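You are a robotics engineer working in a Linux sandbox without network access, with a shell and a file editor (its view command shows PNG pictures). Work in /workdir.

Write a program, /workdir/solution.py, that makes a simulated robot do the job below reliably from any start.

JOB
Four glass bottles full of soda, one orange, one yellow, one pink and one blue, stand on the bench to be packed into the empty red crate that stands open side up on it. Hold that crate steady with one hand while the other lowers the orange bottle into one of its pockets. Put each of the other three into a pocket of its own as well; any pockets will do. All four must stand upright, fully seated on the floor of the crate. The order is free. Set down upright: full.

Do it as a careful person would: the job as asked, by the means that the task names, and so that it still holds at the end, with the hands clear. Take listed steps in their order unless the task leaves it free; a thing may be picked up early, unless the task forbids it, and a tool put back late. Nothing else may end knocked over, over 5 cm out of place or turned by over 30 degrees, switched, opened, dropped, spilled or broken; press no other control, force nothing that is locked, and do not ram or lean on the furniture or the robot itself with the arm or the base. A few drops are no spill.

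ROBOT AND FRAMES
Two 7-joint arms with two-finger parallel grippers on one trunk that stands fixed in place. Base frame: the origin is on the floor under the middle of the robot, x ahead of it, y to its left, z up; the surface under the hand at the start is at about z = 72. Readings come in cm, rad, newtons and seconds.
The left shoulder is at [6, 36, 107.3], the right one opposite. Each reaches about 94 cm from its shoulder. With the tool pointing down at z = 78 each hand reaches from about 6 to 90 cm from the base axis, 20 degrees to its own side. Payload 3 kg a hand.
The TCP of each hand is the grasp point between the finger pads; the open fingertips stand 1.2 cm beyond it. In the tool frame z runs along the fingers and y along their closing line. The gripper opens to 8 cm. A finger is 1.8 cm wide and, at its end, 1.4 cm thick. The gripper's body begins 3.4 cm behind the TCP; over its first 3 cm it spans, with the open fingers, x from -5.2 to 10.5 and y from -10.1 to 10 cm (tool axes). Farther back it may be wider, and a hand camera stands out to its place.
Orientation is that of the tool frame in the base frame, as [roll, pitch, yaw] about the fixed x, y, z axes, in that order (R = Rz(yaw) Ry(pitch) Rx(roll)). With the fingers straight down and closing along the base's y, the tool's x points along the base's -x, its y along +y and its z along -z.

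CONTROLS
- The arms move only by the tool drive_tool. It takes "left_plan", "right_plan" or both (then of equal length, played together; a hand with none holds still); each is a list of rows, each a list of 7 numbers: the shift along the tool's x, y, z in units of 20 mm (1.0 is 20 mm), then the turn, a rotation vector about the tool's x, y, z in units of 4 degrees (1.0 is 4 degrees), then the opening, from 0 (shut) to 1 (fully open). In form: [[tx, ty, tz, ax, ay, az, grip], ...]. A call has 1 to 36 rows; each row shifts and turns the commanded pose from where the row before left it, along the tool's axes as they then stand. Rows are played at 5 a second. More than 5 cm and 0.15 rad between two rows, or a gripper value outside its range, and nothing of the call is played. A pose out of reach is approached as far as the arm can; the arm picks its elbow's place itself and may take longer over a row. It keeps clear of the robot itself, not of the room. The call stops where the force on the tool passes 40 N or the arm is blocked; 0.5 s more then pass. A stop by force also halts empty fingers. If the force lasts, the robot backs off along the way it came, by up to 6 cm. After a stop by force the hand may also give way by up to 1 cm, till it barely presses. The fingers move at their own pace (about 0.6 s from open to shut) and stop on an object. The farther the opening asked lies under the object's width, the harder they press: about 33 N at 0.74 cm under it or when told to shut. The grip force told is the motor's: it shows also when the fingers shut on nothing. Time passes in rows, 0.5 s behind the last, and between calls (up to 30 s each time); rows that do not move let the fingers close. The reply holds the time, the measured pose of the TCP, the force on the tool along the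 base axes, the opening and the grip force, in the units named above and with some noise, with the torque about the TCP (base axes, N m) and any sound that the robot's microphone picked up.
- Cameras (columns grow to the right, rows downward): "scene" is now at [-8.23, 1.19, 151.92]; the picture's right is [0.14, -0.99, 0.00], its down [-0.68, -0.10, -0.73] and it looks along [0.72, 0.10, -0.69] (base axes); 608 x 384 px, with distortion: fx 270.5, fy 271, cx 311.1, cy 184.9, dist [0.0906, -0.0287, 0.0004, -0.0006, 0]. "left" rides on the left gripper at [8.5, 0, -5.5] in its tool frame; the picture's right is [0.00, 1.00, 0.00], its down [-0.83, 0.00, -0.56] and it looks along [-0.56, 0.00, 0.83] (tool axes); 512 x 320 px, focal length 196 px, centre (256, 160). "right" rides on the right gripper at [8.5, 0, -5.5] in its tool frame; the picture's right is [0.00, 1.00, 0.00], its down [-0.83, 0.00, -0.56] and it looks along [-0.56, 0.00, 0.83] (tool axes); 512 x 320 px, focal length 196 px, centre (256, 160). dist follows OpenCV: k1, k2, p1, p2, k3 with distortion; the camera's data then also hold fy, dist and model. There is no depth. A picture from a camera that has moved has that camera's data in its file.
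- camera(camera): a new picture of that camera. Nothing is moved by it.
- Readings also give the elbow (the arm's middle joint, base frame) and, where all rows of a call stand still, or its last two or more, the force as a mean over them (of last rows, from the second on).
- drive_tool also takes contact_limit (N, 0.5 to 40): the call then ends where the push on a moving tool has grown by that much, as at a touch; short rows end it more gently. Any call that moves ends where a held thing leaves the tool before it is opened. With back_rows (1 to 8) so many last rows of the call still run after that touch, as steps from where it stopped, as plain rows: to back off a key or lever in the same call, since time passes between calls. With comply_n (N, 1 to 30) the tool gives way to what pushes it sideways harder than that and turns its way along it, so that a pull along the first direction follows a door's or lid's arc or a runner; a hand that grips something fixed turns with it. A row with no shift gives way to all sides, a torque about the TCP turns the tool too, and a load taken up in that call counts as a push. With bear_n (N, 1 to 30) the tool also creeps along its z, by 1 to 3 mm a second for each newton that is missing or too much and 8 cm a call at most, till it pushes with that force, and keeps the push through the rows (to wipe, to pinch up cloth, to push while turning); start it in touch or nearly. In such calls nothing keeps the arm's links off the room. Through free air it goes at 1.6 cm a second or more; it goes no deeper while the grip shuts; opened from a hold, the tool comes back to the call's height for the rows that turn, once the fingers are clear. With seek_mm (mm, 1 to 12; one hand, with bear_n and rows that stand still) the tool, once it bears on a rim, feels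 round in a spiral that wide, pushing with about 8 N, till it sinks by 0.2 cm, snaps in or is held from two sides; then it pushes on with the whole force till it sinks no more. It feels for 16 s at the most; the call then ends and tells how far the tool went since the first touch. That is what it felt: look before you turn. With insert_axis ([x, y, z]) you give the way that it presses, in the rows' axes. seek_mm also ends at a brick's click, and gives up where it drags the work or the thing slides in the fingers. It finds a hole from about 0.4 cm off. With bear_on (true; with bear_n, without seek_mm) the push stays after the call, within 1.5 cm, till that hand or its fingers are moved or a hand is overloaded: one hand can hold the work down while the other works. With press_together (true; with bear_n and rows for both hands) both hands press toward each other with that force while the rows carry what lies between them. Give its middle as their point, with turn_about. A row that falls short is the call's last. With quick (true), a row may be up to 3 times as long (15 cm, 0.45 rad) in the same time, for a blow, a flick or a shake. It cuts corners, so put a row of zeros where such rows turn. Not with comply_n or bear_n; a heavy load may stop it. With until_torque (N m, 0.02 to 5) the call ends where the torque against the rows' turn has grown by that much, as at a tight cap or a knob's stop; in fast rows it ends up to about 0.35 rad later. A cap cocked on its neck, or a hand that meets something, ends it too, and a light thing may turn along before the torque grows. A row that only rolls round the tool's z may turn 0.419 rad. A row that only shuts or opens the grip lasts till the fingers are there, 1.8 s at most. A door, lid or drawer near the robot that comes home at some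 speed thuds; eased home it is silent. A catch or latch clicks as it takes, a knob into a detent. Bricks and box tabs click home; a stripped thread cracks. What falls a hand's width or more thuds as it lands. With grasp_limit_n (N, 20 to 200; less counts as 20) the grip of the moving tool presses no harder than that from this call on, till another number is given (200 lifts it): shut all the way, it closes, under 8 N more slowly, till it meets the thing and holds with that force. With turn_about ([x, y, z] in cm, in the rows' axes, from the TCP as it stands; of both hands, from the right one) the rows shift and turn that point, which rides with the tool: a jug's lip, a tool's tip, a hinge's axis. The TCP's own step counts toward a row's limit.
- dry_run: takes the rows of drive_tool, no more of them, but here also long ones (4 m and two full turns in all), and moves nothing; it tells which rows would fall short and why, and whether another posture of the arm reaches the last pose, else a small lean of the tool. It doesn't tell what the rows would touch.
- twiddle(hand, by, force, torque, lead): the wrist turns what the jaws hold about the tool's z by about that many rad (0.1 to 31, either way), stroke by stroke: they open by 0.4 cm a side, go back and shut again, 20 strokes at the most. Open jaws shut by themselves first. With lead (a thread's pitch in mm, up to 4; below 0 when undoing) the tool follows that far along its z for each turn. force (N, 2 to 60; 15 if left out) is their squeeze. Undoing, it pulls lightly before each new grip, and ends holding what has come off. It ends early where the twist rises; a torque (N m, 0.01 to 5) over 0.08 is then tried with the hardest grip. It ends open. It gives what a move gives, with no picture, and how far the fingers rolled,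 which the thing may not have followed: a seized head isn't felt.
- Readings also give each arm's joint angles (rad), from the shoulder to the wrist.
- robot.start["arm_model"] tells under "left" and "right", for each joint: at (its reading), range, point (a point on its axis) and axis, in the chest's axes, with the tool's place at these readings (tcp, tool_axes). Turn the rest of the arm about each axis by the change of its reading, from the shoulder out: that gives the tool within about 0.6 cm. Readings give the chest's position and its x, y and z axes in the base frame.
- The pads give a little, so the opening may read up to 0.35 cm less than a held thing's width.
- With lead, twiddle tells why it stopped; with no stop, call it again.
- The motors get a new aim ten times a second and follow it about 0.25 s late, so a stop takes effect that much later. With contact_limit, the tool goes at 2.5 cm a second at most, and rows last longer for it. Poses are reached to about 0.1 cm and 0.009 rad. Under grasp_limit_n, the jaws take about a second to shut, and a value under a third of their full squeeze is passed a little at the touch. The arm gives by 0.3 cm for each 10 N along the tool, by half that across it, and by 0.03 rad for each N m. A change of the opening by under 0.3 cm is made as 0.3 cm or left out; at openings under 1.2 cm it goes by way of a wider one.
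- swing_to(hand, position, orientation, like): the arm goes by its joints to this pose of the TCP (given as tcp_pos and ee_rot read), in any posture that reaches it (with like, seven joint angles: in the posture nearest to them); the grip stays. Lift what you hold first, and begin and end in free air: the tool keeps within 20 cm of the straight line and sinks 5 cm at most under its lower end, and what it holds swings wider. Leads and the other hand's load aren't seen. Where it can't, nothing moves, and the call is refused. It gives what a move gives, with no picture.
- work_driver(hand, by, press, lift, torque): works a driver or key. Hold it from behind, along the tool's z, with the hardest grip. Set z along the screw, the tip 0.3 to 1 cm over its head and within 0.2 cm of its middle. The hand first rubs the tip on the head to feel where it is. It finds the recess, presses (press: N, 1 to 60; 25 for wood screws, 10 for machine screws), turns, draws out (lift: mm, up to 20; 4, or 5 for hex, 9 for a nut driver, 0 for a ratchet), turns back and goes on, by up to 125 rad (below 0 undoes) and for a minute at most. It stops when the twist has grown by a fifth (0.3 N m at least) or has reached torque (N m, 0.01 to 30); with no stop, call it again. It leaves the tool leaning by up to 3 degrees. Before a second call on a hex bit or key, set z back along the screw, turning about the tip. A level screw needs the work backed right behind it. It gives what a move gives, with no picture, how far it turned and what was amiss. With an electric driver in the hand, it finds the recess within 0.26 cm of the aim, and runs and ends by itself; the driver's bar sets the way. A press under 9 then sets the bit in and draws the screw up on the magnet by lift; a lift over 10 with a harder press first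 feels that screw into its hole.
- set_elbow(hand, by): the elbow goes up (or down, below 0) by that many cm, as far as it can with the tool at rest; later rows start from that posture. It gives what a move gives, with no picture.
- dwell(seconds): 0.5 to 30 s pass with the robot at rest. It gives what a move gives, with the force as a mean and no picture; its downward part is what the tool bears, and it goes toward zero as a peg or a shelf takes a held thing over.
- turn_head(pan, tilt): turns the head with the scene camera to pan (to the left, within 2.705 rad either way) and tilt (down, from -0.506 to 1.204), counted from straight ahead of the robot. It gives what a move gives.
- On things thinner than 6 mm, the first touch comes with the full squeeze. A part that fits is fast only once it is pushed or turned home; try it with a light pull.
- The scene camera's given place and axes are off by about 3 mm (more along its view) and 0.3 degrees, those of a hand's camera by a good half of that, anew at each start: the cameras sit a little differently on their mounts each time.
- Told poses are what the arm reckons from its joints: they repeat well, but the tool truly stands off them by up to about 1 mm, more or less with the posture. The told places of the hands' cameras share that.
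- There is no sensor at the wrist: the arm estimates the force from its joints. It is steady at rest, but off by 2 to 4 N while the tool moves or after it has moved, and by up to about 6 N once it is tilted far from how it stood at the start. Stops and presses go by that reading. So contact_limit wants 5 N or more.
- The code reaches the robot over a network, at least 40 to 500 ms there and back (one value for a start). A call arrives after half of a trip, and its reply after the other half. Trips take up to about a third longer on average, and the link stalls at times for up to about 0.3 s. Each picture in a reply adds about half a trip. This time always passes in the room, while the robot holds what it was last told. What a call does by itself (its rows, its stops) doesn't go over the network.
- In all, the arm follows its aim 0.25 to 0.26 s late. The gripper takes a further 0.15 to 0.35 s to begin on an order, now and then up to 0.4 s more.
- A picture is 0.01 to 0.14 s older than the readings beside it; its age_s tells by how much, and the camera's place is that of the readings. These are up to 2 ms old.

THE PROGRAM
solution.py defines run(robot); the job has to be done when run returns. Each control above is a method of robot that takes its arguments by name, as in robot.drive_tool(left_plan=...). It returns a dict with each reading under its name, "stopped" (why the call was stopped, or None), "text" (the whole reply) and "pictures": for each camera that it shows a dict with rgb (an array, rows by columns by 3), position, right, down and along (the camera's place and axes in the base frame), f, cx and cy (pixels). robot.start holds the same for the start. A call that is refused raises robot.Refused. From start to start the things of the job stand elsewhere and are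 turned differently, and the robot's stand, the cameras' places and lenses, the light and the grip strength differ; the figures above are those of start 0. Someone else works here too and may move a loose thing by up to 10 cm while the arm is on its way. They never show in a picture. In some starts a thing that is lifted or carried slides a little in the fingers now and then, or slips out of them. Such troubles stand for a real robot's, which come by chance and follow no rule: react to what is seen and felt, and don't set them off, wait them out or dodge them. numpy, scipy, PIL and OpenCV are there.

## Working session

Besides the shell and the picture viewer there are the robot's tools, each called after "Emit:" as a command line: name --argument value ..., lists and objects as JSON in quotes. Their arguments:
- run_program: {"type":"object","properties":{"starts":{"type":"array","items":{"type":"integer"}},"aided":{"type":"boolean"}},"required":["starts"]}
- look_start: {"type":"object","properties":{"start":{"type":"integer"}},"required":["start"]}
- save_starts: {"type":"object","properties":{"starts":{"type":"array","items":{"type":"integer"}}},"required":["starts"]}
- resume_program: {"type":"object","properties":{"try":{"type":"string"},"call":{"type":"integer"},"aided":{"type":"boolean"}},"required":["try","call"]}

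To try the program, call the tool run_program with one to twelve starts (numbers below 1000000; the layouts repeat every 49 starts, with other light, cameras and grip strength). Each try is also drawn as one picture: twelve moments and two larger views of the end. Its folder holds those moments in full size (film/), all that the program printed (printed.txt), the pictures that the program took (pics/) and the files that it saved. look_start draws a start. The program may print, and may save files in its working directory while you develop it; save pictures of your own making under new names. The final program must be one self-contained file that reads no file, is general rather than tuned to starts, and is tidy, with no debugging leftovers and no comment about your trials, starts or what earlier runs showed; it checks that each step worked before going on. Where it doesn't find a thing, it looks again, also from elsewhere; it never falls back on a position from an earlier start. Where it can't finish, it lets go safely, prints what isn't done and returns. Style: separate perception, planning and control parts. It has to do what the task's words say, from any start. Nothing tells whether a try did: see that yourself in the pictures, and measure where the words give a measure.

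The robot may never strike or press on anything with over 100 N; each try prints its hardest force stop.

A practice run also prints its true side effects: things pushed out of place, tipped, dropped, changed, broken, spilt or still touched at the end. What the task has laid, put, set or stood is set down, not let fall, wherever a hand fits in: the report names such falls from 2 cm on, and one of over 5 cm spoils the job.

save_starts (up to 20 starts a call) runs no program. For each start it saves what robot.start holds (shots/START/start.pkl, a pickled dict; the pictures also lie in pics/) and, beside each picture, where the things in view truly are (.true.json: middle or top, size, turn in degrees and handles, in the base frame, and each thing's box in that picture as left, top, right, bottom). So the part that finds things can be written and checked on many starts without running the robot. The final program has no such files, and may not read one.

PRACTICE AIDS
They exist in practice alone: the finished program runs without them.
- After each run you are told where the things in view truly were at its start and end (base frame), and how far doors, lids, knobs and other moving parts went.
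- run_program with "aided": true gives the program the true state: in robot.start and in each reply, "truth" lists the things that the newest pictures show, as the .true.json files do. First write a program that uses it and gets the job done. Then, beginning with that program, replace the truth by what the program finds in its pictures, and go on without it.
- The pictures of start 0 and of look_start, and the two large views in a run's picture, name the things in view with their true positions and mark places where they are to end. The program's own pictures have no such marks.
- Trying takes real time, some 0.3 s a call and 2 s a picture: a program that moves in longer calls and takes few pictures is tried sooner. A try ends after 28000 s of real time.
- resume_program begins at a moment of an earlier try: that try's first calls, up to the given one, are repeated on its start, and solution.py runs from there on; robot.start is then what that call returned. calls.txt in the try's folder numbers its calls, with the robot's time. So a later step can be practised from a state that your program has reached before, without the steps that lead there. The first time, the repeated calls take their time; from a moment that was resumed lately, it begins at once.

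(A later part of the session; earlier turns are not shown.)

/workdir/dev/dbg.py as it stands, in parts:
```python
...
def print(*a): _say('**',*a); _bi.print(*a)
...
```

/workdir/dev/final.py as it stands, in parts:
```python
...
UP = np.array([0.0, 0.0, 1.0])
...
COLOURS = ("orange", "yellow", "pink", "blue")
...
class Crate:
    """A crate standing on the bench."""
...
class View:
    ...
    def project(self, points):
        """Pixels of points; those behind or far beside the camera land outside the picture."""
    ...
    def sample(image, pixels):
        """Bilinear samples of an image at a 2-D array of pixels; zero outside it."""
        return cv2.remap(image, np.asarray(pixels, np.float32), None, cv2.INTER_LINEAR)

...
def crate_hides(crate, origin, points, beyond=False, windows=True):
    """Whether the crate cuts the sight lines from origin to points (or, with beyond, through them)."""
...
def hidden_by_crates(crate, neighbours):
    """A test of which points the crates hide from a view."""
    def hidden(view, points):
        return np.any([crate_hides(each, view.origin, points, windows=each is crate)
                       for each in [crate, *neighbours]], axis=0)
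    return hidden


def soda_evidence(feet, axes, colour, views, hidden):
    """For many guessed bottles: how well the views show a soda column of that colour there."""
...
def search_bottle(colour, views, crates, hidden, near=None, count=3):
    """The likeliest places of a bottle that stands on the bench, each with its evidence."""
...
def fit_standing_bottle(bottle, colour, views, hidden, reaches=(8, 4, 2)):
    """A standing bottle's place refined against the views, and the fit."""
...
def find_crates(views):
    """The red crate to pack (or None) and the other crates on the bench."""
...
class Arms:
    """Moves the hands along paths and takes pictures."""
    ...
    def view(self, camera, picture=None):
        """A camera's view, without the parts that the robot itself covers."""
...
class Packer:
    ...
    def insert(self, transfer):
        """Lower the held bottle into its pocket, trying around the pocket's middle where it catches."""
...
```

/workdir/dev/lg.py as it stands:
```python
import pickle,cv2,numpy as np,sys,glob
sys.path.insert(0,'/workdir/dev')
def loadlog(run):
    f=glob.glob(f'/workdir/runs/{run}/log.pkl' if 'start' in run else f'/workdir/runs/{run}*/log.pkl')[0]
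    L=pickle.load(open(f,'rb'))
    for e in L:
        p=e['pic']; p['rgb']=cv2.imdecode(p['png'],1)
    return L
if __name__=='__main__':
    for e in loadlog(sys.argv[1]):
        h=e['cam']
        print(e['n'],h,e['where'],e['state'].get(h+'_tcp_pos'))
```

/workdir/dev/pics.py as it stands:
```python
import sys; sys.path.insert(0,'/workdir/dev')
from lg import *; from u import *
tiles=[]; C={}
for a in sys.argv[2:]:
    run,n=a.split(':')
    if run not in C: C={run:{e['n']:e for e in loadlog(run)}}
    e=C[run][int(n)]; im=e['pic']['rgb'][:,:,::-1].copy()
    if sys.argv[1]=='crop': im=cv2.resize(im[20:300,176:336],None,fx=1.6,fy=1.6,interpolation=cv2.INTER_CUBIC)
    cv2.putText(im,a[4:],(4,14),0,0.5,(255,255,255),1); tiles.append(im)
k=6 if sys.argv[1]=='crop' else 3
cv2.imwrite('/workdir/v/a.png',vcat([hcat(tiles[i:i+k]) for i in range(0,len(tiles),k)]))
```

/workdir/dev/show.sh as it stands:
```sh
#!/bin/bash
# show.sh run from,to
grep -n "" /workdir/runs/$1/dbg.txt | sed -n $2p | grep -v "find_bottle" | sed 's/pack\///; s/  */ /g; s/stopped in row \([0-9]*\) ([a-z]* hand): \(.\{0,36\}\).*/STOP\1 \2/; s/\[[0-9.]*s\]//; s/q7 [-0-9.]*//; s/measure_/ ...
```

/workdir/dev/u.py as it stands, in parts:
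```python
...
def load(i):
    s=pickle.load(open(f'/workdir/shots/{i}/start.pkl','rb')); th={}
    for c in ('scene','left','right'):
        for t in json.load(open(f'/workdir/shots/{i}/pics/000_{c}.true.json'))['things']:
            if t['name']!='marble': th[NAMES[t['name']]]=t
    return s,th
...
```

```bash
cd /workdir && dev/show.sh 009_start15 1,110 170
```

```text
1: #1 t3.2 survey/go_to_lookout/follow l n12 [41.92, 45.98, 133.97] F[-3.5, 1.2, 0.0] w7.99  
2: #2 t6.5 survey/go_to_lookout/follow r n13 [41.99, -46.04, 133.98] F[-0.7, 0.0, -0.7] w7.99  
3: #6 t10.1 survey/go_to_lookout/follow l n11 [56.09, 28.06, 127.98] F[-2.0, 0.3, 0.4] w7.99  
4: #7 t13.0 survey/go_to_lookout/follow r n11 [55.88, -27.9, 127.93] F[-0.4, -0.9, -1.3] w7.99  
5: >10 find_crates [(49.7, 7.8, -3.0), (83.2, -59.4, -16.5), (60.7, 74.9, 73.5)] 
10: #11 t20.4 survey/go_to_lookout/follow l n10 [60.03, 47.95, 125.94] F[-2.2, -1.1, 0.4] w7.99  
11: #12 t23.0 survey/go_to_lookout/follow r n10 [60.1, -47.98, 125.97] F[-0.3, 0.3, -0.7] w7.99  
12: >15 find_crates [(49.7, 7.7, -3.0), (83.3, -59.4, -16.5), (60.8, 75.1, 73.8)] 
17: #16 t30.9 survey/go_to_lookout/follow l n15 [37.87, 20.07, 130.09] F[-1.2, 0.6, -0.1] w7.99  
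18: #17 t34.9 survey/go_to_lookout/follow r n15 [38.05, -19.94, 130.09] F[0.6, -0.4, -0.6] w7.99  
19: >20 find_crates [(49.7, 7.7, -2.9), (83.3, -59.4, -16.5), (60.7, 75.0, 73.4)] 
24: #21 t43.5 survey/go_to_lookout/follow l n16 [36.16, 60.03, 125.96] F[-2.8, 0.5, -0.4] w7.99  
25: #22 t47.3 survey/go_to_lookout/follow r n16 [36.11, -59.99, 125.88] F[0.6, 0.3, -0.9] w7.99  
26: >25 find_crates [(49.7, 7.7, -2.9), (83.2, -59.4, -16.5), (60.7, 75.0, 73.5)] 
31: >25 plan_packing |orange left c2.8 (1, 2) h237>132 l-6 |pink right c1.7 (2, 2) h226>230 l0 |blue right c1.8 (3, 2) h214>230 l0 
32: #26 t73.9 go_to_lookout/follow r n9 [42.02, -45.96, 134.0] F[0.1, -0.9, -0.8] w7.99  
33: #27 t75.2 set_gap l n1 [36.13, 60.02, 125.96] F[-2.8, 1.6, -0.5] w6.39  
34: #28 t78.5 travel/follow l n13 [52.72, 44.51, 116.07] F[-4.1, -0.5, 0.3] w6.39  
35: #29 t79.4 travel/follow l n1 [52.73, 44.57, 115.98] F[-4.2, 2.0, -0.5] w6.39  
36: >32 fit_crate 49.60 7.55 -2.8 sup 0.90 sp [0.06 0.05] 
40: #33 t81.9 hold_crate/set_gap r n1 [42.01, -45.98, 133.98] F[-0.5, -1.0, -0.8] w5.0  
41: #34 t86.4 hold_crate/travel/follow r n19 [66.58, -7.46, 116.03] F[-0.5, -0.7, -0.3] w5.0  
42: #35 t87.3 hold_crate/travel/follow r n1 [66.74, -7.56, 115.99] F[-0.9, -0.4, -0.4] w5.0  
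43: >38 fit_crate 49.59 7.51 -2.9 sup 0.81 sp [0.04 0.05] 
47: #39 t90.3 hold_crate/follow r n6 [66.76, -7.51, 110.56] F[-1.3, -0.1, -0.1] w5.0  
48: #40 t93.0 hold_crate/feel r n10 [66.73, -7.6, 105.94] F[0.5, 0.2, -0.3] w5.0  
49: >42 fit_crate 49.53 7.49 -2.9 sup 0.86 sp [0.05 0.04] 
50: #43 t95.5 hold_crate/set_gap r n1 [66.73, -7.55, 105.93] F[1.8, 2.9, 0.0] w0.82  
51: >44 standing orange [52.75 45.37 72. ] ev 1.05 
52: #45 t103.7 grasp/feel l n18 [52.64, 44.55, 98.04] F[-2.2, 0.0, 2.1] w6.39  
53: >46 standing orange [53. 45.27 72. ] ev 1.33 
54: #47 t104.9 grasp/follow l n1 [52.93, 45.23, 98.01] F[-2.1, 0.2, 1.2] w6.39  
55: #48 t108.0 grasp/feel l n12 [53.02, 45.31, 92.47] F[-0.9, 1.8, 0.5] w6.39  
56: >49 standing orange [52.9 45.37 72. ] ev 1.29 
57: #50 t109.1 grasp/follow l n1 [52.99, 45.2, 92.48] F[-1.6, 1.6, -0.7] w6.39  
58: #51 t110.9 grasp/set_gap l n1 [53.01, 45.2, 92.49] F[-0.7, 0.6, -0.6] w3.71  
59: #52 t115.6 carry/rise/follow l n20 [52.94, 45.4, 130.52] F[-2.7, 1.1, -6.2] w3.5  
60: >53 held orange d [-0.06 -0. -2.32] tilt 0.4 ev 1.52 
61: >56 fit_crate 49.56 7.44 -3.1 sup 0.74 sp [0.05 0.05] 
64: #57 t123.3 carry/follow l n25 [39.7, 11.48, 130.44] F[-0.3, 1.6, -5.2] w3.5  
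65: >58 held orange d [-0.14 0.23 -2.32] tilt 0.5 ev 1.52 
66: >58 fit_crate 49.60 8.17 -3.6 sup 0.80 sp [0.07 0.05] 
67: #59 t127.6 carry/follow l n13 [39.71, 12.34, 114.32] F[-0.2, 1.0, -7.3] w3.47  
68: >60 held orange d [-0.03 0.18 -1.61] tilt 6.7 ev 1.63 
69: >60 fit_crate 49.62 8.18 -3.6 sup 0.76 sp [0.04 0.03] 
70: #61 t130.3 carry/follow l n5 [39.43, 12.1, 113.57] F[-1.9, 2.1, -7.2] w3.47  
71: #62 t131.1 insert/follow l n1 [39.44, 12.13, 113.59] F[-2.5, 2.9, -6.4] w3.47  
72: #63 t135.4 insert/lower_onto/feel l n35 [39.45, 12.15, 105.66] F[-1.6, 0.2, -6.0] w3.47  STOP18 the force on the tool changed by as 
73: >64 held orange d [ 0.02 0.17 -1.8 ] tilt 2.9 ev 1.31 
74: #65 t138.1 insert/follow l n5 [39.48, 12.12, 107.19] F[-2.4, -1.5, -6.7] w3.47  
75: #66 t138.9 insert/follow l n1 [39.78, 11.61, 107.17] F[-2.2, -0.9, -6.7] w3.47  
76: #67 t140.7 insert/lower_onto/feel l n22 [39.82, 11.57, 105.75] F[-1.1, 0.7, -6.2] w3.47  STOP5 the force on the tool changed by as 
77: >68 held orange d [ 0.02 0.17 -1.69] tilt 4.8 ev 1.38 
78: #69 t143.3 insert/follow l n5 [39.79, 11.66, 107.24] F[0.7, 0.3, -8.4] w3.47  
79: #70 t145.0 insert/follow l n5 [39.18, 12.53, 107.24] F[0.4, 1.0, -6.7] w3.47  
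80: #71 t150.0 insert/lower_onto/feel l n22 [39.14, 12.54, 96.42] F[-1.5, 0.9, -4.8] w3.47  
81: #72 t151.6 insert/lower_onto/feel l n15 [39.15, 12.58, 96.19] F[-2.2, -0.2, -6.5] w3.47  STOP5 the force on the tool changed by as 
82: >73 held orange d [-0.06 0.14 -2.03] tilt 2.2 ev 0.87 
83: #74 t154.3 insert/follow l n5 [39.12, 12.56, 97.67] F[-2.2, 1.0, -6.2] w3.47  
84: #75 t155.2 insert/follow l n1 [39.94, 12.52, 97.7] F[-2.6, -1.4, -6.8] w3.47  
85: #76 t156.4 insert/lower_onto/feel l n3 [39.96, 12.55, 96.45] F[-0.5, -1.0, -5.9] w3.47  
86: #77 t158.0 insert/lower_onto/feel l n15 [39.99, 12.57, 96.2] F[-2.3, -0.8, -5.1] w3.47  STOP5 the force on the tool changed by as 
87: >78 held orange d [-0.09 0.07 -1.88] tilt 4.6 ev 0.87 
88: #79 t160.6 insert/follow l n5 [39.99, 12.54, 97.72] F[-2.1, 1.0, -5.8] w3.43  
89: #80 t162.3 insert/follow l n5 [39.16, 11.84, 97.76] F[0.0, 0.3, -7.9] w3.43  
90: #81 t163.6 insert/lower_onto/feel l n3 [39.08, 11.92, 96.35] F[-2.0, 1.9, -6.8] w3.43  
91: #82 t165.0 insert/lower_onto/feel l n15 [39.11, 11.86, 96.22] F[-2.1, 0.8, -4.9] w3.43  STOP4 the force on the tool changed by as 
92: >83 held orange d [-0.03 0.22 -2.1 ] tilt 3.1 ev 0.95 
93: #84 t167.6 insert/follow l n5 [39.16, 11.83, 97.72] F[-1.6, -0.6, -8.7] w3.43  
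94: #85 t169.3 insert/follow l n5 [40.31, 12.19, 97.73] F[-3.9, 0.2, -4.8] w3.43  
95: #86 t170.6 insert/lower_onto/feel l n3 [40.27, 12.15, 96.43] F[-1.7, 1.9, -7.2] w3.43  
96: #87 t172.0 insert/lower_onto/feel l n15 [40.26, 12.11, 96.25] F[-0.5, 1.8, -6.4] w3.43  STOP4 the force on the tool changed by as 
97: >88 held orange d [ 0.01 0.06 -2.03] tilt 7.0 ev 0.83 
98: #89 t174.6 insert/follow l n5 [40.31, 12.08, 97.82] F[-0.8, 1.6, -10.1] w3.43  
99: #90 t176.2 insert/follow l n5 [39.46, 11.49, 97.75] F[-1.1, 1.8, -7.9] w3.43  
100: #91 t177.5 insert/lower_onto/feel l n3 [39.54, 11.34, 96.47] F[-0.4, 3.1, -4.6] w3.43  
101: #92 t179.1 insert/lower_onto/feel l n15 [39.6, 11.37, 96.22] F[-0.4, 0.3, -4.9] w3.43  STOP5 the force on the tool changed by as 
102: >93 held orange d [-0.07 0.08 -1.91] tilt 6.8 ev 1.01 
103: #94 t181.5 insert/follow l n5 [39.53, 11.36, 97.78] F[-2.1, 0.4, -6.2] w3.43  
104: #95 t183.2 insert/follow l n5 [39.58, 12.98, 97.71] F[-2.7, 0.7, -6.5] w3.43  
105: #96 t184.4 insert/lower_onto/feel l n3 [39.58, 12.96, 96.44] F[-3.3, -1.3, -5.7] w3.43  
106: #97 t185.9 insert/lower_onto/feel l n15 [39.59, 12.87, 96.28] F[-2.3, -0.4, -4.4] w3.43  STOP4 the force on the tool changed by as 
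107: >98 held orange d [-0.06 0.15 -2.03] tilt 2.3 ev 1.04 
108: #99 t188.5 insert/follow l n5 [39.63, 12.93, 97.8] F[-1.5, 0.8, -5.7] w3.43  
109: #100 t190.2 insert/follow l n5 [38.74, 12.25, 97.79] F[-0.1, 2.0, -6.4] w3.4  
110: #101 t191.4 insert/lower_onto/feel l n3 [38.81, 12.23, 96.43] F[-0.3, 0.8, -7.4] w3.4  
```

```bash
cd /workdir && grep -n "find_bottle" runs/009_start15/dbg.txt | head -24 | cut -c1-140; cat dev/u.py; cat shots/15/pics/000_scene.true.json 2>/dev/null | head -c 1500; ls shots/15 shots/15/pics runs/009_start15; python3 dev/lg.py 009_start15 | head -20
```

```text
6:   >10 find_bottle orange [52.63 44.53 72.  ] [0. 0. 1.] [0.5s]
7:   >10 find_bottle yellow None None [0.4s]
8:   >10 find_bottle pink [ 44.49 -36.39  72.  ] [0. 0. 1.] [0.3s]
9:   >10 find_bottle blue [ 49.61 -50.75  72.  ] [0. 0. 1.] [0.5s]
13:   >15 find_bottle orange [52.66 44.54 72.  ] [0. 0. 1.] [0.3s]
14:   >15 find_bottle yellow None None [0.2s]
15:   >15 find_bottle pink [ 44.48 -36.36  72.  ] [0. 0. 1.] [0.2s]
16:   >15 find_bottle blue [ 49.7  -50.82  72.  ] [0. 0. 1.] [0.5s]
20:   >20 find_bottle orange [52.67 44.58 72.  ] [0. 0. 1.] [0.4s]
21:   >20 find_bottle yellow None None [0.2s]
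22:   >20 find_bottle pink [ 44.48 -36.38  72.  ] [0. 0. 1.] [0.3s]
23:   >20 find_bottle blue [ 49.66 -50.81  72.  ] [0. 0. 1.] [0.4s]
27:   >25 find_bottle orange [52.7 44.6 72. ] [0. 0. 1.] [0.5s]
28:   >25 find_bottle yellow None None [0.4s]
29:   >25 find_bottle pink [ 44.47 -36.36  72.  ] [0. 0. 1.] [0.3s]
30:   >25 find_bottle blue [ 49.64 -50.77  72.  ] [0. 0. 1.] [0.7s]
37:   >32 find_bottle orange [52.59 44.61 72.  ] [0. 0. 1.] [0.1s]
38:   >32 find_bottle pink [ 44.54 -36.43  72.  ] [0. 0. 1.] [0.0s]
39:   >32 find_bottle blue [ 49.7  -50.82  72.  ] [0. 0. 1.] [0.1s]
44:   >38 find_bottle orange [52.58 44.61 72.  ] [0. 0. 1.] [0.1s]
45:   >38 find_bottle pink [ 44.5  -36.37  72.  ] [0. 0. 1.] [0.1s]
46:   >38 find_bottle blue [ 49.7  -50.82  72.  ] [0. 0. 1.] [0.1s]
62:   >56 find_bottle pink [ 44.54 -36.42  72.  ] [0. 0. 1.] [0.1s]
63:   >56 find_bottle blue [ 49.72 -50.83  72.  ] [0. 0. 1.] [0.1s]
import pickle,cv2,numpy as np,json
from scipy.spatial.transform import Rotation as Rot
def Rm(rpy): return Rot.from_euler('xyz',rpy).as_matrix()
def proj(p,X):
    X=np.asarray(X,float)-np.array(p['position']); z=X@np.array(p['along'])
    x=X@np.array(p['right'])/z; y=X@np.array(p['down'])/z
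    if 'dist' in p and p['dist'] is not None:
        k1,k2,p1,p2,k3=p['dist']; r=x*x+y*y; g=1+k1*r+k2*r*r+k3*r**3
        x,y=x*g+2*p1*x*y+p2*(r+2*x*x),y*g+p1*(r+2*y*y)+2*p2*x*y
    return np.stack([p['cx']+p['f']*x,p['cy']+p.get('fy',p['f'])*y],-1)
def rect(p,o,a,b,ra,rb,s):
    "orthographic resample on the plane o+a*u+b*v ; u to right, v up"
    u=np.arange(ra[0],ra[1],1/s); v=np.arange(rb[1],rb[0],-1/s)
    X=np.array(o)+u[None,:,None]*np.array(a)+v[:,None,None]*np.array(b)
    q=proj(p,X).astype(np.float32)-0.5
    im=cv2.remap(p['rgb'][:,:,::-1].copy(),q[...,0],q[...,1],cv2.INTER_CUBIC)
    st=1 if s>=20 else 2
    for k in range(int(np.ceil(ra[0])),int(ra[1])+1):
        x=int(round((k-ra[0])*s)); cv2.line(im,(x,0),(x,6),(0,255,0),1)
        if k%st==0: cv2.putText(im,str(k),(x-6,18),0,0.35,(0,255,0),1)
    for k in range(int(np.ceil(rb[0])),int(rb[1])+1):
        y=int(round((rb[1]-k)*s)); cv2.line(im,(0,y),(6,y),(0,255,0),1)
        if k%st==0: cv2.putText(im,str(k),(8,y+4),0,0.35,(0,255,0),1)
    for k in range(int(np.ceil(ra[0])),int(ra[1])+1):
        for j in range(int(np.ceil(rb[0])),int(rb[1])+1):
            if k%(2*st)==0 and j%(2*st)==0: cv2.circle(im,(int(round((k-ra[0])*s)),int(round((rb[1]-j)*s))),1,(0,255,255),-1)
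    return im
def hcat(ims):
    h=max(i.shape[0] for i in ims); return np.hstack([np.pad(i,((0,h-i.shape[0]),(0,4),(0,0))) for i in ims])
def vcat(ims):
    w=max(i.shape[1] for i in ims); return np.vstack([np.pad(i,((0,4),(0,w-i.shape[1]),(0,0))) for i in ims])
def load(i):
    s=pickle.load(open(f'/workdir/shots/{i}/start.pkl','rb')); th={}
    for c in ('scene','left','right'):
        for t in json.load(open(f'/workdir/shots/{i}/pics/000_{c}.true.json'))['things']:
            if t['name']!='marble': th[NAMES[t['name']]]=t
    return s,th
NAMES={'spare crate':'crate','full orange soda':'orange','full lemon soda':'yellow','full rose soda':'pink','full blueberry soda':'blue'}
{"time_s": 0.0, "things": [{"name": "spare crate", "centre": [49.7, 7.9, 89.5], "size": [43.3, 29.6, 35.0], "yaw": -3.0, "tilt": 0, "foot_top_z": [72.0, 107.0], "handles": [[28.2, 3.5, 104.9], [70.6, 1.1, 104.9]], "box": [197, 93, 335, 270]}, {"name": "full orange soda", "centre": [53.1, 45.1, 83.4], "size": [5.9, 5.6, 22.8], "yaw": 108.0, "tilt": 0, "foot_top_z": [72.0, 94.8], "box": [156, 159, 197, 213]}, {"name": "full lemon soda", "centre": [68.5, 30.2, 83.4], "size": [5.9, 5.6, 22.8], "yaw": -6.0, "tilt": 0, "foot_top_z": [72.0, 94.8], "box": [217, 130, 243, 181]}, {"name": "full rose soda", "centre": [44.0, -35.6, 83.4], "size": [5.9, 5.6, 22.8], "yaw": -178.0, "tilt": 0, "foot_top_z": [72.0, 94.8], "box": [399, 174, 434, 228]}, {"name": "full blueberry soda", "centre": [49.0, -49.8, 83.4], "size": [5.9, 5.6, 22.8], "yaw": -22.0, "tilt": 0, "foot_top_z": [72.0, 94.8], "box": [435, 161, 477, 216]}]}runs/009_start15:
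calls.txt
dbg.txt
film
film.png
log.pkl
pics
printed.txt
solution.py

shots/15:
pics
start.pkl

shots/15/pics:
000_left.json
000_left.png
000_left.true.json
000_right.json
000_right.png
000_right.true.json
000_scene.json
000_scene.png
000_scene.true.json
0 scene  None
0 right  [51.49, -17.68, 133.24]
0 left  [44.27, 19.86, 140.77]
3 scene survey/look_around None
4 left survey/look_around [41.97, 45.95, 133.98]
5 right survey/look_around [41.99, -46.04, 133.98]
8 scene survey/look_around None
9 left survey/look_around [56.02, 28.08, 128.02]
10 right survey/look_around [55.88, -27.9, 127.93]
13 scene survey/look_around None
14 left survey/look_around [60.04, 47.96, 125.91]
15 right survey/look_around [60.1, -47.98, 125.97]
18 scene survey/look_around None
19 left survey/look_around [37.89, 20.1, 130.09]
20 right survey/look_around [38.05, -19.94, 130.09]
23 scene survey/look_around None
24 left survey/look_around [36.14, 60.02, 125.95]
25 right survey/look_around [36.11, -59.99, 125.88]
30 scene pack/check_unmoved/notice_moves/look_around None
31 left pack/check_unmoved/notice_moves/look_around [52.73, 44.57, 115.98]
```

```bash
cd /workdir && cat dev/t13.py; python3 dev/t13.py 009_start15:4:yellow 009_start15:9:yellow 009_start15:14:yellow 009_start15:3:yellow
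```

```text
import sys,types; sys.path.insert(0,'/workdir/dev')
from lg import *; from u import *
exec(open('/workdir/dev/final.py').read())
tiles=[]
for a in sys.argv[1:]:
    run,n,c=a.split(':')
    e={e['n']:e for e in loadlog(run)}[int(n)]
    v=Arms(types.SimpleNamespace(start=e['state'])).view(e['cam'],e['pic'])
    im=e['pic']['rgb'][:,:,::-1].copy(); m=v.mask(c)
    m=cv2.merge([(m*255).astype(np.uint8),(m*255).astype(np.uint8),((1-v.usable)*120+m*135).astype(np.uint8)])
    if c in e['truth']:
        q=v.project(np.array(e['truth'][c]['centre'])); cv2.circle(m,tuple(q.astype(int)),3,(0,255,0),1)
    cv2.putText(im,a,(4,14),0,0.5,(255,255,255),1)
    tiles.append(hcat([im,m]))
cv2.imwrite('/workdir/v/a.png',vcat(tiles))
```

View /workdir/v/a.png

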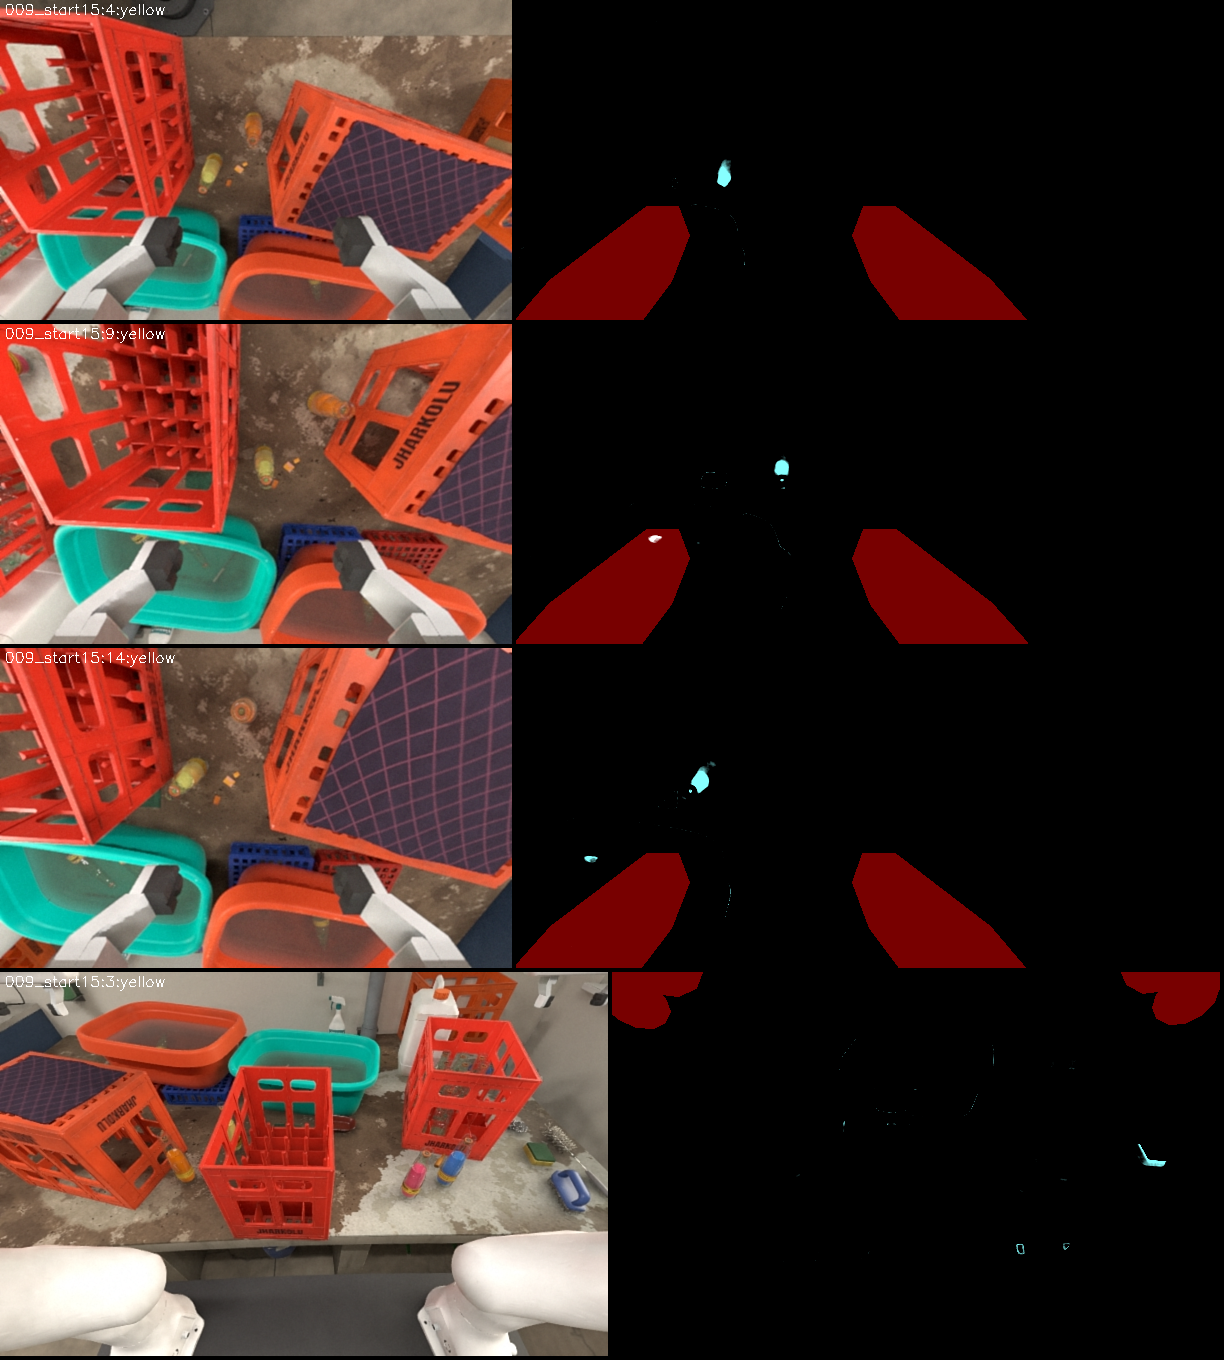

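```bash
cd /workdir && cat > dev/t16.py <<'E'
import sys,types; sys.path.insert(0,'/workdir/dev')
from lg import *; from u import *
exec(open('/workdir/dev/final.py').read())
np.set_printoptions(precision=2,suppress=True,linewidth=200)
run,c,last=sys.argv[1],sys.argv[2],int(sys.argv[3])
L=[e for e in loadlog(run) if e['n']<=last]
views=[Arms(types.SimpleNamespace(start=e['state'])).view(e['cam'],e['pic']) for e in L]
crate,nb=find_crates(views); hidden=hidden_by_crates(crate,nb)
s,th=load(int(run.split('start')[1])%49)
print(th[c]['centre'])
for rough,ev in search_bottle(c,views,[crate,*nb],hidden):
    b,fit=fit_standing_bottle(rough,c,views,hidden,(4,2))
    print(rough.foot,ev,b.foot,fit.support)
    for e,v in zip(L,views):
        print('  ',e['n'],e['cam'],soda_evidence(b.foot[None],UP[None],c,[v],hidden), fit_standing_bottle(b,c,[v],hidden,(2,))[1].support)
E
export OMP_NUM_THREADS=1 OPENBLAS_NUM_THREADS=1; python3 dev/t16.py 009_start15 yellow 15
```

```text
[68.5, 30.2, 83.4]
[69. 31. 72.] 0.4052755832672119 [68.54 30.55 72.  ] 0.35229107968455076
   0 scene [0.01] 0.0
   0 right [0.03] 0.1416419184937769
   0 left [0.55] 0.5709573546690601
   3 scene [0.01] 0.0
   4 left [0.5] 0.5179982413848241
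   5 right [0.26] 0.2990480060460138
   8 scene [0.] 0.0
   9 left [0.48] 0.48350332570927484
   10 right [0.07] 0.06871296260871139
   13 scene [0.02] 0.0
   14 left [0.35] 0.45137323141098024
   15 right [0.] 0.0
```

```bash
cd /workdir && cat > dev/t17.py <<'E'
import sys,types,glob; sys.path.insert(0,'/workdir/dev')
from lg import *; from u import *
exec(open('/workdir/dev/final.py').read())
np.set_printoptions(precision=2,suppress=True,linewidth=200)
for d in sorted(glob.glob('/workdir/runs/00[789]_start*'),key=lambda s:int(s.split('start')[-1])):
    run=d.split('/')[-1]
    try: L=[e for e in loadlog(run) if e['n']<=10]
    except Exception: continue
    s,th=load(int(run.split('start')[1])%49)
    views=[Arms(types.SimpleNamespace(start=e['state'])).view(e['cam'],e['pic']) for e in L]
    t=th['crate']; crate=Crate(*t['centre'][:2],np.radians(t['yaw'])); hidden=hidden_by_crates(crate,[])
    out=[]
    for c in sys.argv[1:]:
        if c not in th: continue
        foot=np.array([*th[c]['centre'][:2],72]); col=foot+np.linspace(8,13,6)[:,None]*UP
        H={}
        for e,v in zip(L,views):
            px=v.project(col); ok=(v.sample(v.usable,px[None])[0]>0.99)&~crate_hides(crate,v.origin,col,windows=False)
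            if ok.sum()>3:
                hsv=np.array([v.hsv[int(round(y)),int(round(x))] for x,y in px[ok]])
                H.setdefault(e['cam'],[]).append(np.median(hsv,axis=0))
        out.append(c+' '+' '.join(f"{k[0]}:{np.median(h,axis=0)[0]:.0f},{np.median(h,axis=0)[1]:.2f},{np.median(h,axis=0)[2]:.2f}" for k,h in H.items()))
    print(run[4:],' | '.join(out))
E
export OMP_NUM_THREADS=1 OPENBLAS_NUM_THREADS=1; python3 dev/t17.py yellow orange
```

```text
start1 yellow s:57,0.44,0.75 r:50,0.50,0.97 l:49,0.52,0.83 | orange s:31,0.89,0.77 r:26,0.85,0.88 l:28,0.83,0.71
start1 yellow s:57,0.44,0.75 r:50,0.50,0.97 l:48,0.53,0.75 | orange s:31,0.89,0.77 r:26,0.85,0.88 l:27,0.83,0.71
start2 yellow l:57,0.44,0.61 | orange s:30,0.91,0.61 l:28,0.85,0.64
start3 yellow s:49,0.50,0.67 l:48,0.53,0.57 | orange s:29,0.89,0.75 l:27,0.82,0.71
start4 yellow s:50,0.52,0.82 l:58,0.45,0.72 | orange s:30,0.93,0.79 r:30,0.85,0.94 l:30,0.73,0.74
start5 yellow s:50,0.51,0.68 l:51,0.48,0.84 | orange s:29,0.94,0.76 r:31,0.87,0.89 l:28,0.79,0.93
start6 yellow s:57,0.46,0.69 r:52,0.51,0.70 l:49,0.54,0.74 | orange s:30,0.87,0.77 r:29,0.89,0.79 l:29,0.83,0.91
start6 yellow s:57,0.46,0.69 r:50,0.53,0.68 l:49,0.54,0.71 | orange s:30,0.86,0.77 r:29,0.89,0.79 l:29,0.83,0.91
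start7 yellow s:44,0.55,0.74 l:44,0.58,0.67 | orange s:30,0.94,0.91 r:26,0.85,0.77 l:25,0.88,0.81
start8 yellow s:48,0.49,0.80 l:52,0.45,0.63 | orange s:30,0.91,0.91 r:30,0.88,0.91 l:30,0.73,0.78
start9 yellow s:51,0.51,0.74 r:48,0.51,0.91 l:53,0.50,0.69 | orange s:28,0.91,0.73 l:27,0.83,0.65
start10 yellow s:51,0.49,0.78 l:54,0.46,0.69 | orange s:28,0.90,0.78 l:27,0.81,0.71
start11 yellow l:46,0.53,0.56 | orange s:29,0.88,0.72 l:28,0.78,0.66
start12 yellow s:54,0.45,0.95 l:53,0.49,0.76 | orange s:38,0.69,1.00 r:46,0.44,1.00 l:29,0.73,0.95
start13 yellow l:47,0.52,0.94 | orange s:28,0.91,0.89 l:28,0.82,0.95
start14 yellow s:52,0.45,0.68 l:51,0.46,0.65 | orange s:30,0.88,0.69 r:17,0.84,0.69 l:27,0.78,0.60
start15 yellow l:49,0.53,0.70 | orange s:27,0.92,0.76 l:25,0.85,0.70
start16 yellow s:55,0.47,0.78 l:54,0.46,0.79 | orange s:30,0.90,0.73 l:28,0.76,0.82
start17 yellow s:48,0.50,0.78 l:48,0.51,0.76 | orange s:31,0.88,0.91 r:31,0.82,0.93 l:29,0.80,0.87
start18 yellow s:54,0.45,0.65 l:56,0.45,0.77 | orange s:29,0.87,0.63 l:28,0.76,0.79
start19 yellow s:45,0.54,0.60 l:49,0.51,0.64 | orange s:29,0.92,0.84 l:29,0.84,0.79
start20 yellow s:50,0.45,0.72 l:48,0.47,0.73 | orange s:30,0.86,0.90 r:28,0.82,0.92 l:27,0.73,0.85
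start21 yellow s:56,0.46,0.61 l:56,0.42,0.80 | orange s:32,0.90,0.70 r:31,0.78,0.88 l:29,0.65,0.71
start22 yellow s:61,0.41,0.91 r:57,0.43,0.85 l:56,0.44,0.77 | orange s:31,0.90,0.69 l:25,0.82,0.67
start23 yellow s:51,0.48,0.77 l:52,0.49,0.68 | orange s:28,0.87,0.74 l:27,0.78,0.73
start24 yellow l:51,0.48,0.70 | orange s:28,0.87,0.72 l:28,0.80,0.81
```

```bash
cd /workdir && cat > dev/t18.py <<'E'
import sys,types,glob; sys.path.insert(0,'/workdir/dev')
from lg import *; from u import *
exec(open('/workdir/dev/final.py').read())
np.set_printoptions(precision=2,suppress=True,linewidth=200)
seen=set()
for d in sorted(glob.glob('/workdir/runs/00[789]_start*'),key=lambda s:int(s.split('start')[-1])):
    run=d.split('/')[-1]; k=int(run.split('start')[1])
    if k in seen: continue
    try: L=[e for e in loadlog(run) if e['n']<=10]
    except Exception: continue
    seen.add(k)
    s,th=load(k%49)
    views=[Arms(types.SimpleNamespace(start=e['state'])).view(e['cam'],e['pic']) for e in L]
    crate,nb=find_crates(views); hidden=hidden_by_crates(crate,nb)
    out=[]
    for c in COLOURS:
        tr='-';fa=(0,0,0)
        for rough,ev in search_bottle(c,views,[crate,*nb],hidden):
            b,fit=fit_standing_bottle(rough,c,views,hidden,(4,2))
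            if c not in th or np.linalg.norm(b.foot[:2]-th[c]['centre'][:2])<3: tr=f'{ev:.2f}x{fit.support:.2f}'
            else: fa=max(fa,(ev*fit.support,ev,fit.support))
        out.append(f'{c[0]} {tr} ({fa[1]:.2f}x{fa[2]:.2f})')
    print(k,' | '.join(out))
E
export OMP_NUM_THREADS=1 OPENBLAS_NUM_THREADS=1; python3 dev/t18.py
```

```text
1 o 0.82x0.73 (0.25x0.35) | y 0.83x0.76 (0.29x0.34) | p 0.79x0.67 (0.18x0.04) | b 0.19x0.20 (0.37x0.16)
2 o 0.90x0.59 (0.36x0.22) | y 0.81x0.79 (0.00x0.00) | p 0.80x0.58 (0.19x0.08) | b 0.91x0.75 (0.45x0.38)
3 o 0.87x0.58 (0.23x0.34) | y 0.82x0.79 (0.33x0.24) | p 0.80x0.70 (0.00x0.00) | b 0.71x0.73 (0.19x0.23)
4 o 0.88x0.58 (0.21x0.20) | y 0.88x0.72 (0.21x0.08) | p 0.74x0.55 (0.00x0.00) | b 0.82x0.68 (0.37x0.34)
5 o 0.91x0.64 (0.28x0.35) | y 0.87x0.71 (0.22x0.11) | p 0.80x0.70 (0.00x0.00) | b 0.62x0.46 (0.26x0.23)
6 o 0.90x0.60 (0.22x0.13) | y 0.88x0.60 (0.49x0.24) | p 0.83x0.58 (0.00x0.00) | b 0.83x0.77 (0.32x0.33)
7 o 0.86x0.52 (0.39x0.16) | y 0.41x0.44 (0.00x0.00) | p 0.73x0.54 (0.16x0.04) | b 0.47x0.30 (0.41x0.28)
8 o 0.84x0.58 (0.15x0.05) | y 0.83x0.62 (0.37x0.13) | p 0.87x0.71 (0.00x0.00) | b 0.88x0.74 (0.20x0.18)
9 o 0.88x0.58 (0.20x0.14) | y 0.90x0.75 (0.17x0.16) | p 0.70x0.45 (0.00x0.00) | b 0.68x0.50 (0.52x0.35)
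10 o 0.84x0.56 (0.22x0.18) | y 0.89x0.76 (0.18x0.15) | p 0.90x0.81 (0.00x0.00) | b 0.83x0.64 (0.19x0.13)
11 o 0.91x0.72 (0.26x0.31) | y 0.63x0.40 (0.00x0.00) | p 0.85x0.77 (0.00x0.00) | b 0.85x0.83 (0.46x0.28)
12 o 0.64x0.56 (0.19x0.14) | y 0.85x0.59 (0.24x0.14) | p 0.87x0.73 (0.17x0.05) | b 0.60x0.58 (0.25x0.10)
13 o 0.90x0.67 (0.40x0.38) | y 0.59x0.55 (0.00x0.00) | p 0.84x0.74 (0.00x0.00) | b 0.82x0.86 (0.27x0.29)
14 o 0.82x0.69 (0.19x0.16) | y 0.76x0.59 (0.29x0.17) | p 0.89x0.77 (0.00x0.00) | b 0.65x0.49 (0.37x0.10)
15 o 0.86x0.63 (0.29x0.21) | y 0.42x0.33 (0.15x0.03) | p 0.65x0.51 (0.00x0.00) | b 0.76x0.49 (0.36x0.23)
16 o 0.81x0.56 (0.21x0.27) | y 0.91x0.57 (0.29x0.28) | p 0.84x0.68 (0.00x0.00) | b 0.79x0.61 (0.23x0.35)
17 o 0.91x0.65 (0.19x0.14) | y 0.89x0.81 (0.24x0.37) | p 0.92x0.80 (0.00x0.00) | b 0.84x0.91 (0.22x0.23)
18 o 0.85x0.65 (0.21x0.14) | y 0.87x0.73 (0.25x0.33) | p 0.29x0.23 (0.00x0.00) | b 0.81x0.58 (0.36x0.23)
19 o 0.90x0.54 (0.31x0.34) | y 0.71x0.72 (0.40x0.13) | p 0.90x0.85 (0.00x0.00) | b 0.87x0.84 (0.23x0.22)
20 o 0.86x0.57 (0.20x0.08) | y 0.84x0.69 (0.33x0.31) | p 0.85x0.68 (0.00x0.00) | b 0.87x0.80 (0.23x0.26)
21 o 0.82x0.53 (0.22x0.12) | y 0.89x0.82 (0.28x0.15) | p 0.85x0.68 (0.00x0.00) | b 0.77x0.62 (0.41x0.36)
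22 o 0.87x0.63 (0.23x0.11) | y 0.92x0.58 (0.29x0.31) | p 0.78x0.73 (0.00x0.00) | b 0.72x0.57 (0.28x0.20)
23 o 0.80x0.49 (0.32x0.23) | y 0.92x0.79 (0.25x0.10) | p 0.90x0.81 (0.00x0.00) | b 0.69x0.70 (0.33x0.25)
24 o 0.90x0.57 (0.26x0.20) | y 0.46x0.36 (0.00x0.00) | p 0.80x0.76 (0.00x0.00) | b 0.85x0.71 (0.32x0.28)
```

```bash
cd /workdir && sed -e 's/windows=each is crate/windows=False/' dev/final.py > /tmp/f1.py && sed -e "s#/workdir/dev/final.py#/tmp/f1.py#" dev/t18.py > /tmp/t18b.py && export OMP_NUM_THREADS=1 OPENBLAS_NUM_THREADS=1; python3 /tmp/t18b.py
```

```text
1 o 0.82x0.73 (0.25x0.35) | y 0.83x0.76 (0.29x0.34) | p 0.79x0.67 (0.00x0.00) | b 0.61x0.83 (0.37x0.16)
2 o 0.91x0.69 (0.34x0.42) | y 0.82x0.81 (0.17x0.12) | p 0.80x0.59 (0.15x0.17) | b 0.92x0.75 (0.45x0.38)
3 o 0.88x0.57 (0.32x0.38) | y 0.88x0.80 (0.41x0.33) | p 0.86x0.89 (0.00x0.00) | b 0.21x0.25 (0.19x0.25)
4 o 0.88x0.58 (0.21x0.20) | y 0.87x0.70 (0.25x0.14) | p 0.74x0.55 (0.00x0.00) | b 0.82x0.70 (0.37x0.34)
5 o 0.91x0.64 (0.28x0.35) | y 0.86x0.74 (0.26x0.13) | p 0.83x0.77 (0.00x0.00) | b 0.76x0.63 (0.26x0.24)
6 o 0.90x0.64 (0.23x0.14) | y 0.88x0.60 (0.50x0.25) | p 0.81x0.63 (0.00x0.00) | b 0.83x0.78 (0.32x0.33)
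7 o 0.86x0.52 (0.33x0.16) | y 0.51x0.58 (0.00x0.00) | p 0.73x0.54 (0.16x0.04) | b 0.47x0.30 (0.41x0.29)
8 o 0.84x0.58 (0.15x0.05) | y 0.85x0.68 (0.41x0.17) | p 0.87x0.71 (0.00x0.00) | b 0.88x0.74 (0.20x0.18)
9 o 0.91x0.64 (0.30x0.19) | y 0.89x0.74 (0.26x0.32) | p 0.78x0.53 (0.00x0.00) | b 0.74x0.55 (0.52x0.35)
10 o 0.85x0.61 (0.35x0.21) | y 0.92x0.79 (0.18x0.16) | p 0.90x0.81 (0.00x0.00) | b 0.84x0.66 (0.19x0.13)
11 o 0.91x0.73 (0.26x0.31) | y 0.18x0.28 (0.00x0.00) | p 0.85x0.77 (0.00x0.00) | b 0.85x0.85 (0.46x0.30)
12 o 0.64x0.56 (0.22x0.15) | y 0.85x0.49 (0.34x0.34) | p 0.87x0.73 (0.00x0.00) | b 0.78x0.71 (0.25x0.11)
13 o 0.90x0.67 (0.40x0.38) | y 0.18x0.06 (0.00x0.00) | p 0.84x0.74 (0.00x0.00) | b 0.89x0.98 (0.30x0.34)
14 o 0.82x0.69 (0.20x0.20) | y 0.78x0.65 (0.33x0.30) | p 0.89x0.77 (0.00x0.00) | b 0.65x0.49 (0.37x0.10)
15 o 0.86x0.63 (0.34x0.19) | y 0.73x0.52 (0.15x0.03) | p 0.65x0.51 (0.00x0.00) | b 0.76x0.49 (0.36x0.24)
16 o 0.83x0.64 (0.22x0.30) | y 0.91x0.66 (0.35x0.35) | p 0.82x0.72 (0.00x0.00) | b 0.79x0.61 (0.23x0.36)
17 o 0.91x0.65 (0.15x0.17) | y 0.88x0.83 (0.28x0.42) | p 0.92x0.80 (0.00x0.00) | b 0.34x0.27 (0.26x0.14)
18 o 0.85x0.65 (0.22x0.14) | y 0.90x0.82 (0.32x0.41) | p 0.29x0.23 (0.00x0.00) | b 0.81x0.64 (0.36x0.23)
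19 o 0.90x0.53 (0.31x0.37) | y 0.71x0.77 (0.29x0.18) | p 0.91x0.89 (0.00x0.00) | b 0.90x0.93 (0.27x0.18)
20 o 0.86x0.57 (0.20x0.08) | y 0.85x0.67 (0.34x0.35) | p 0.85x0.68 (0.00x0.00) | b 0.87x0.80 (0.25x0.27)
21 o 0.82x0.53 (0.22x0.13) | y 0.88x0.78 (0.31x0.19) | p 0.85x0.68 (0.00x0.00) | b 0.81x0.70 (0.41x0.37)
22 o 0.88x0.67 (0.24x0.40) | y 0.92x0.58 (0.29x0.31) | p 0.78x0.73 (0.00x0.00) | b 0.72x0.57 (0.28x0.20)
23 o 0.84x0.57 (0.36x0.27) | y 0.92x0.84 (0.29x0.13) | p 0.90x0.81 (0.00x0.00) | b 0.72x0.68 (0.33x0.27)
24 o 0.90x0.58 (0.31x0.19) | y 0.85x0.80 (0.37x0.18) | p 0.78x0.76 (0.00x0.00) | b 0.85x0.71 (0.32x0.29)
```

```bash
cd /workdir && grep -h " T .* in \(left\|right\)" runs/00[78]_start*/dbg.txt | grep -o "tilt [0-9.]*" | sort | uniq -c; cat > dev/t19.py <<'E'
import sys,types,glob,re,pickle; sys.path.insert(0,'/workdir/dev')
from lg import *; from u import *
out=[]
for d in sorted(glob.glob('/workdir/runs/00[89]_start*')+glob.glob('/workdir/runs/01?_start*')):
    run=d.split('/')[-1]
    try: L={e['n']:e for e in loadlog(run) if 'measure_load' in e['where']}
    except Exception: continue
    for l in open(d+'/dbg.txt'):
        m=re.search(r'>(\d+) measure_held_bottle (\w+) d \[(.*?)\] tilt ([\d.]+) ev (-?[\d.]+)',l)
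        if m and int(m[1]) in L:
            e=L[int(m[1])]; p=dict(e['pic']); p.pop('rgb')
            out.append(dict(run=run,n=e['n'],cam=e['cam'],pic=p,state=e['state'],where=e['where'],colour=m[2],d=np.array(m[3].split(),float),tilt=float(m[4]),ev=float(m[5]),truth=e['truth'].get(m[2]) if m[2] in e['fresh'] else None))
pickle.dump(out,open('/workdir/dev/held.pkl','wb')); print(len(out))
E
python3 dev/t19.py; ls -la dev/held.pkl
```

```text
     81 tilt 0
    187 tilt 1
     47 tilt 2
     20 tilt 3
371
-rw-r--r-- 1 agent agent 103423746 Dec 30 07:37 dev/held.pkl
```

```bash
cd /workdir && python3 dev/pics.py crop 009_start15:49 009_start15:53 009_start15:58 009_start15:60 009_start15:64 009_start15:73; python3 dev/lg.py 009_start19 | grep measure_load | head -8
```

```text
38 left pack/carry/measure_load [60.43, 38.55, 130.46]
43 left pack/carry/measure_load [61.99, 10.19, 130.56]
45 left pack/carry/measure_load [61.97, 10.07, 113.98]
48 left pack/insert/lower_onto/measure_load [61.92, 10.05, 112.97]
52 left pack/insert/lower_onto/measure_load [61.62, 9.67, 113.01]
56 left pack/insert/lower_onto/measure_load [62.37, 10.47, 112.9]
105 left pack/carry/measure_load [69.03, 47.57, 130.47]
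110 left pack/carry/measure_load [65.44, 12.08, 130.63]
```

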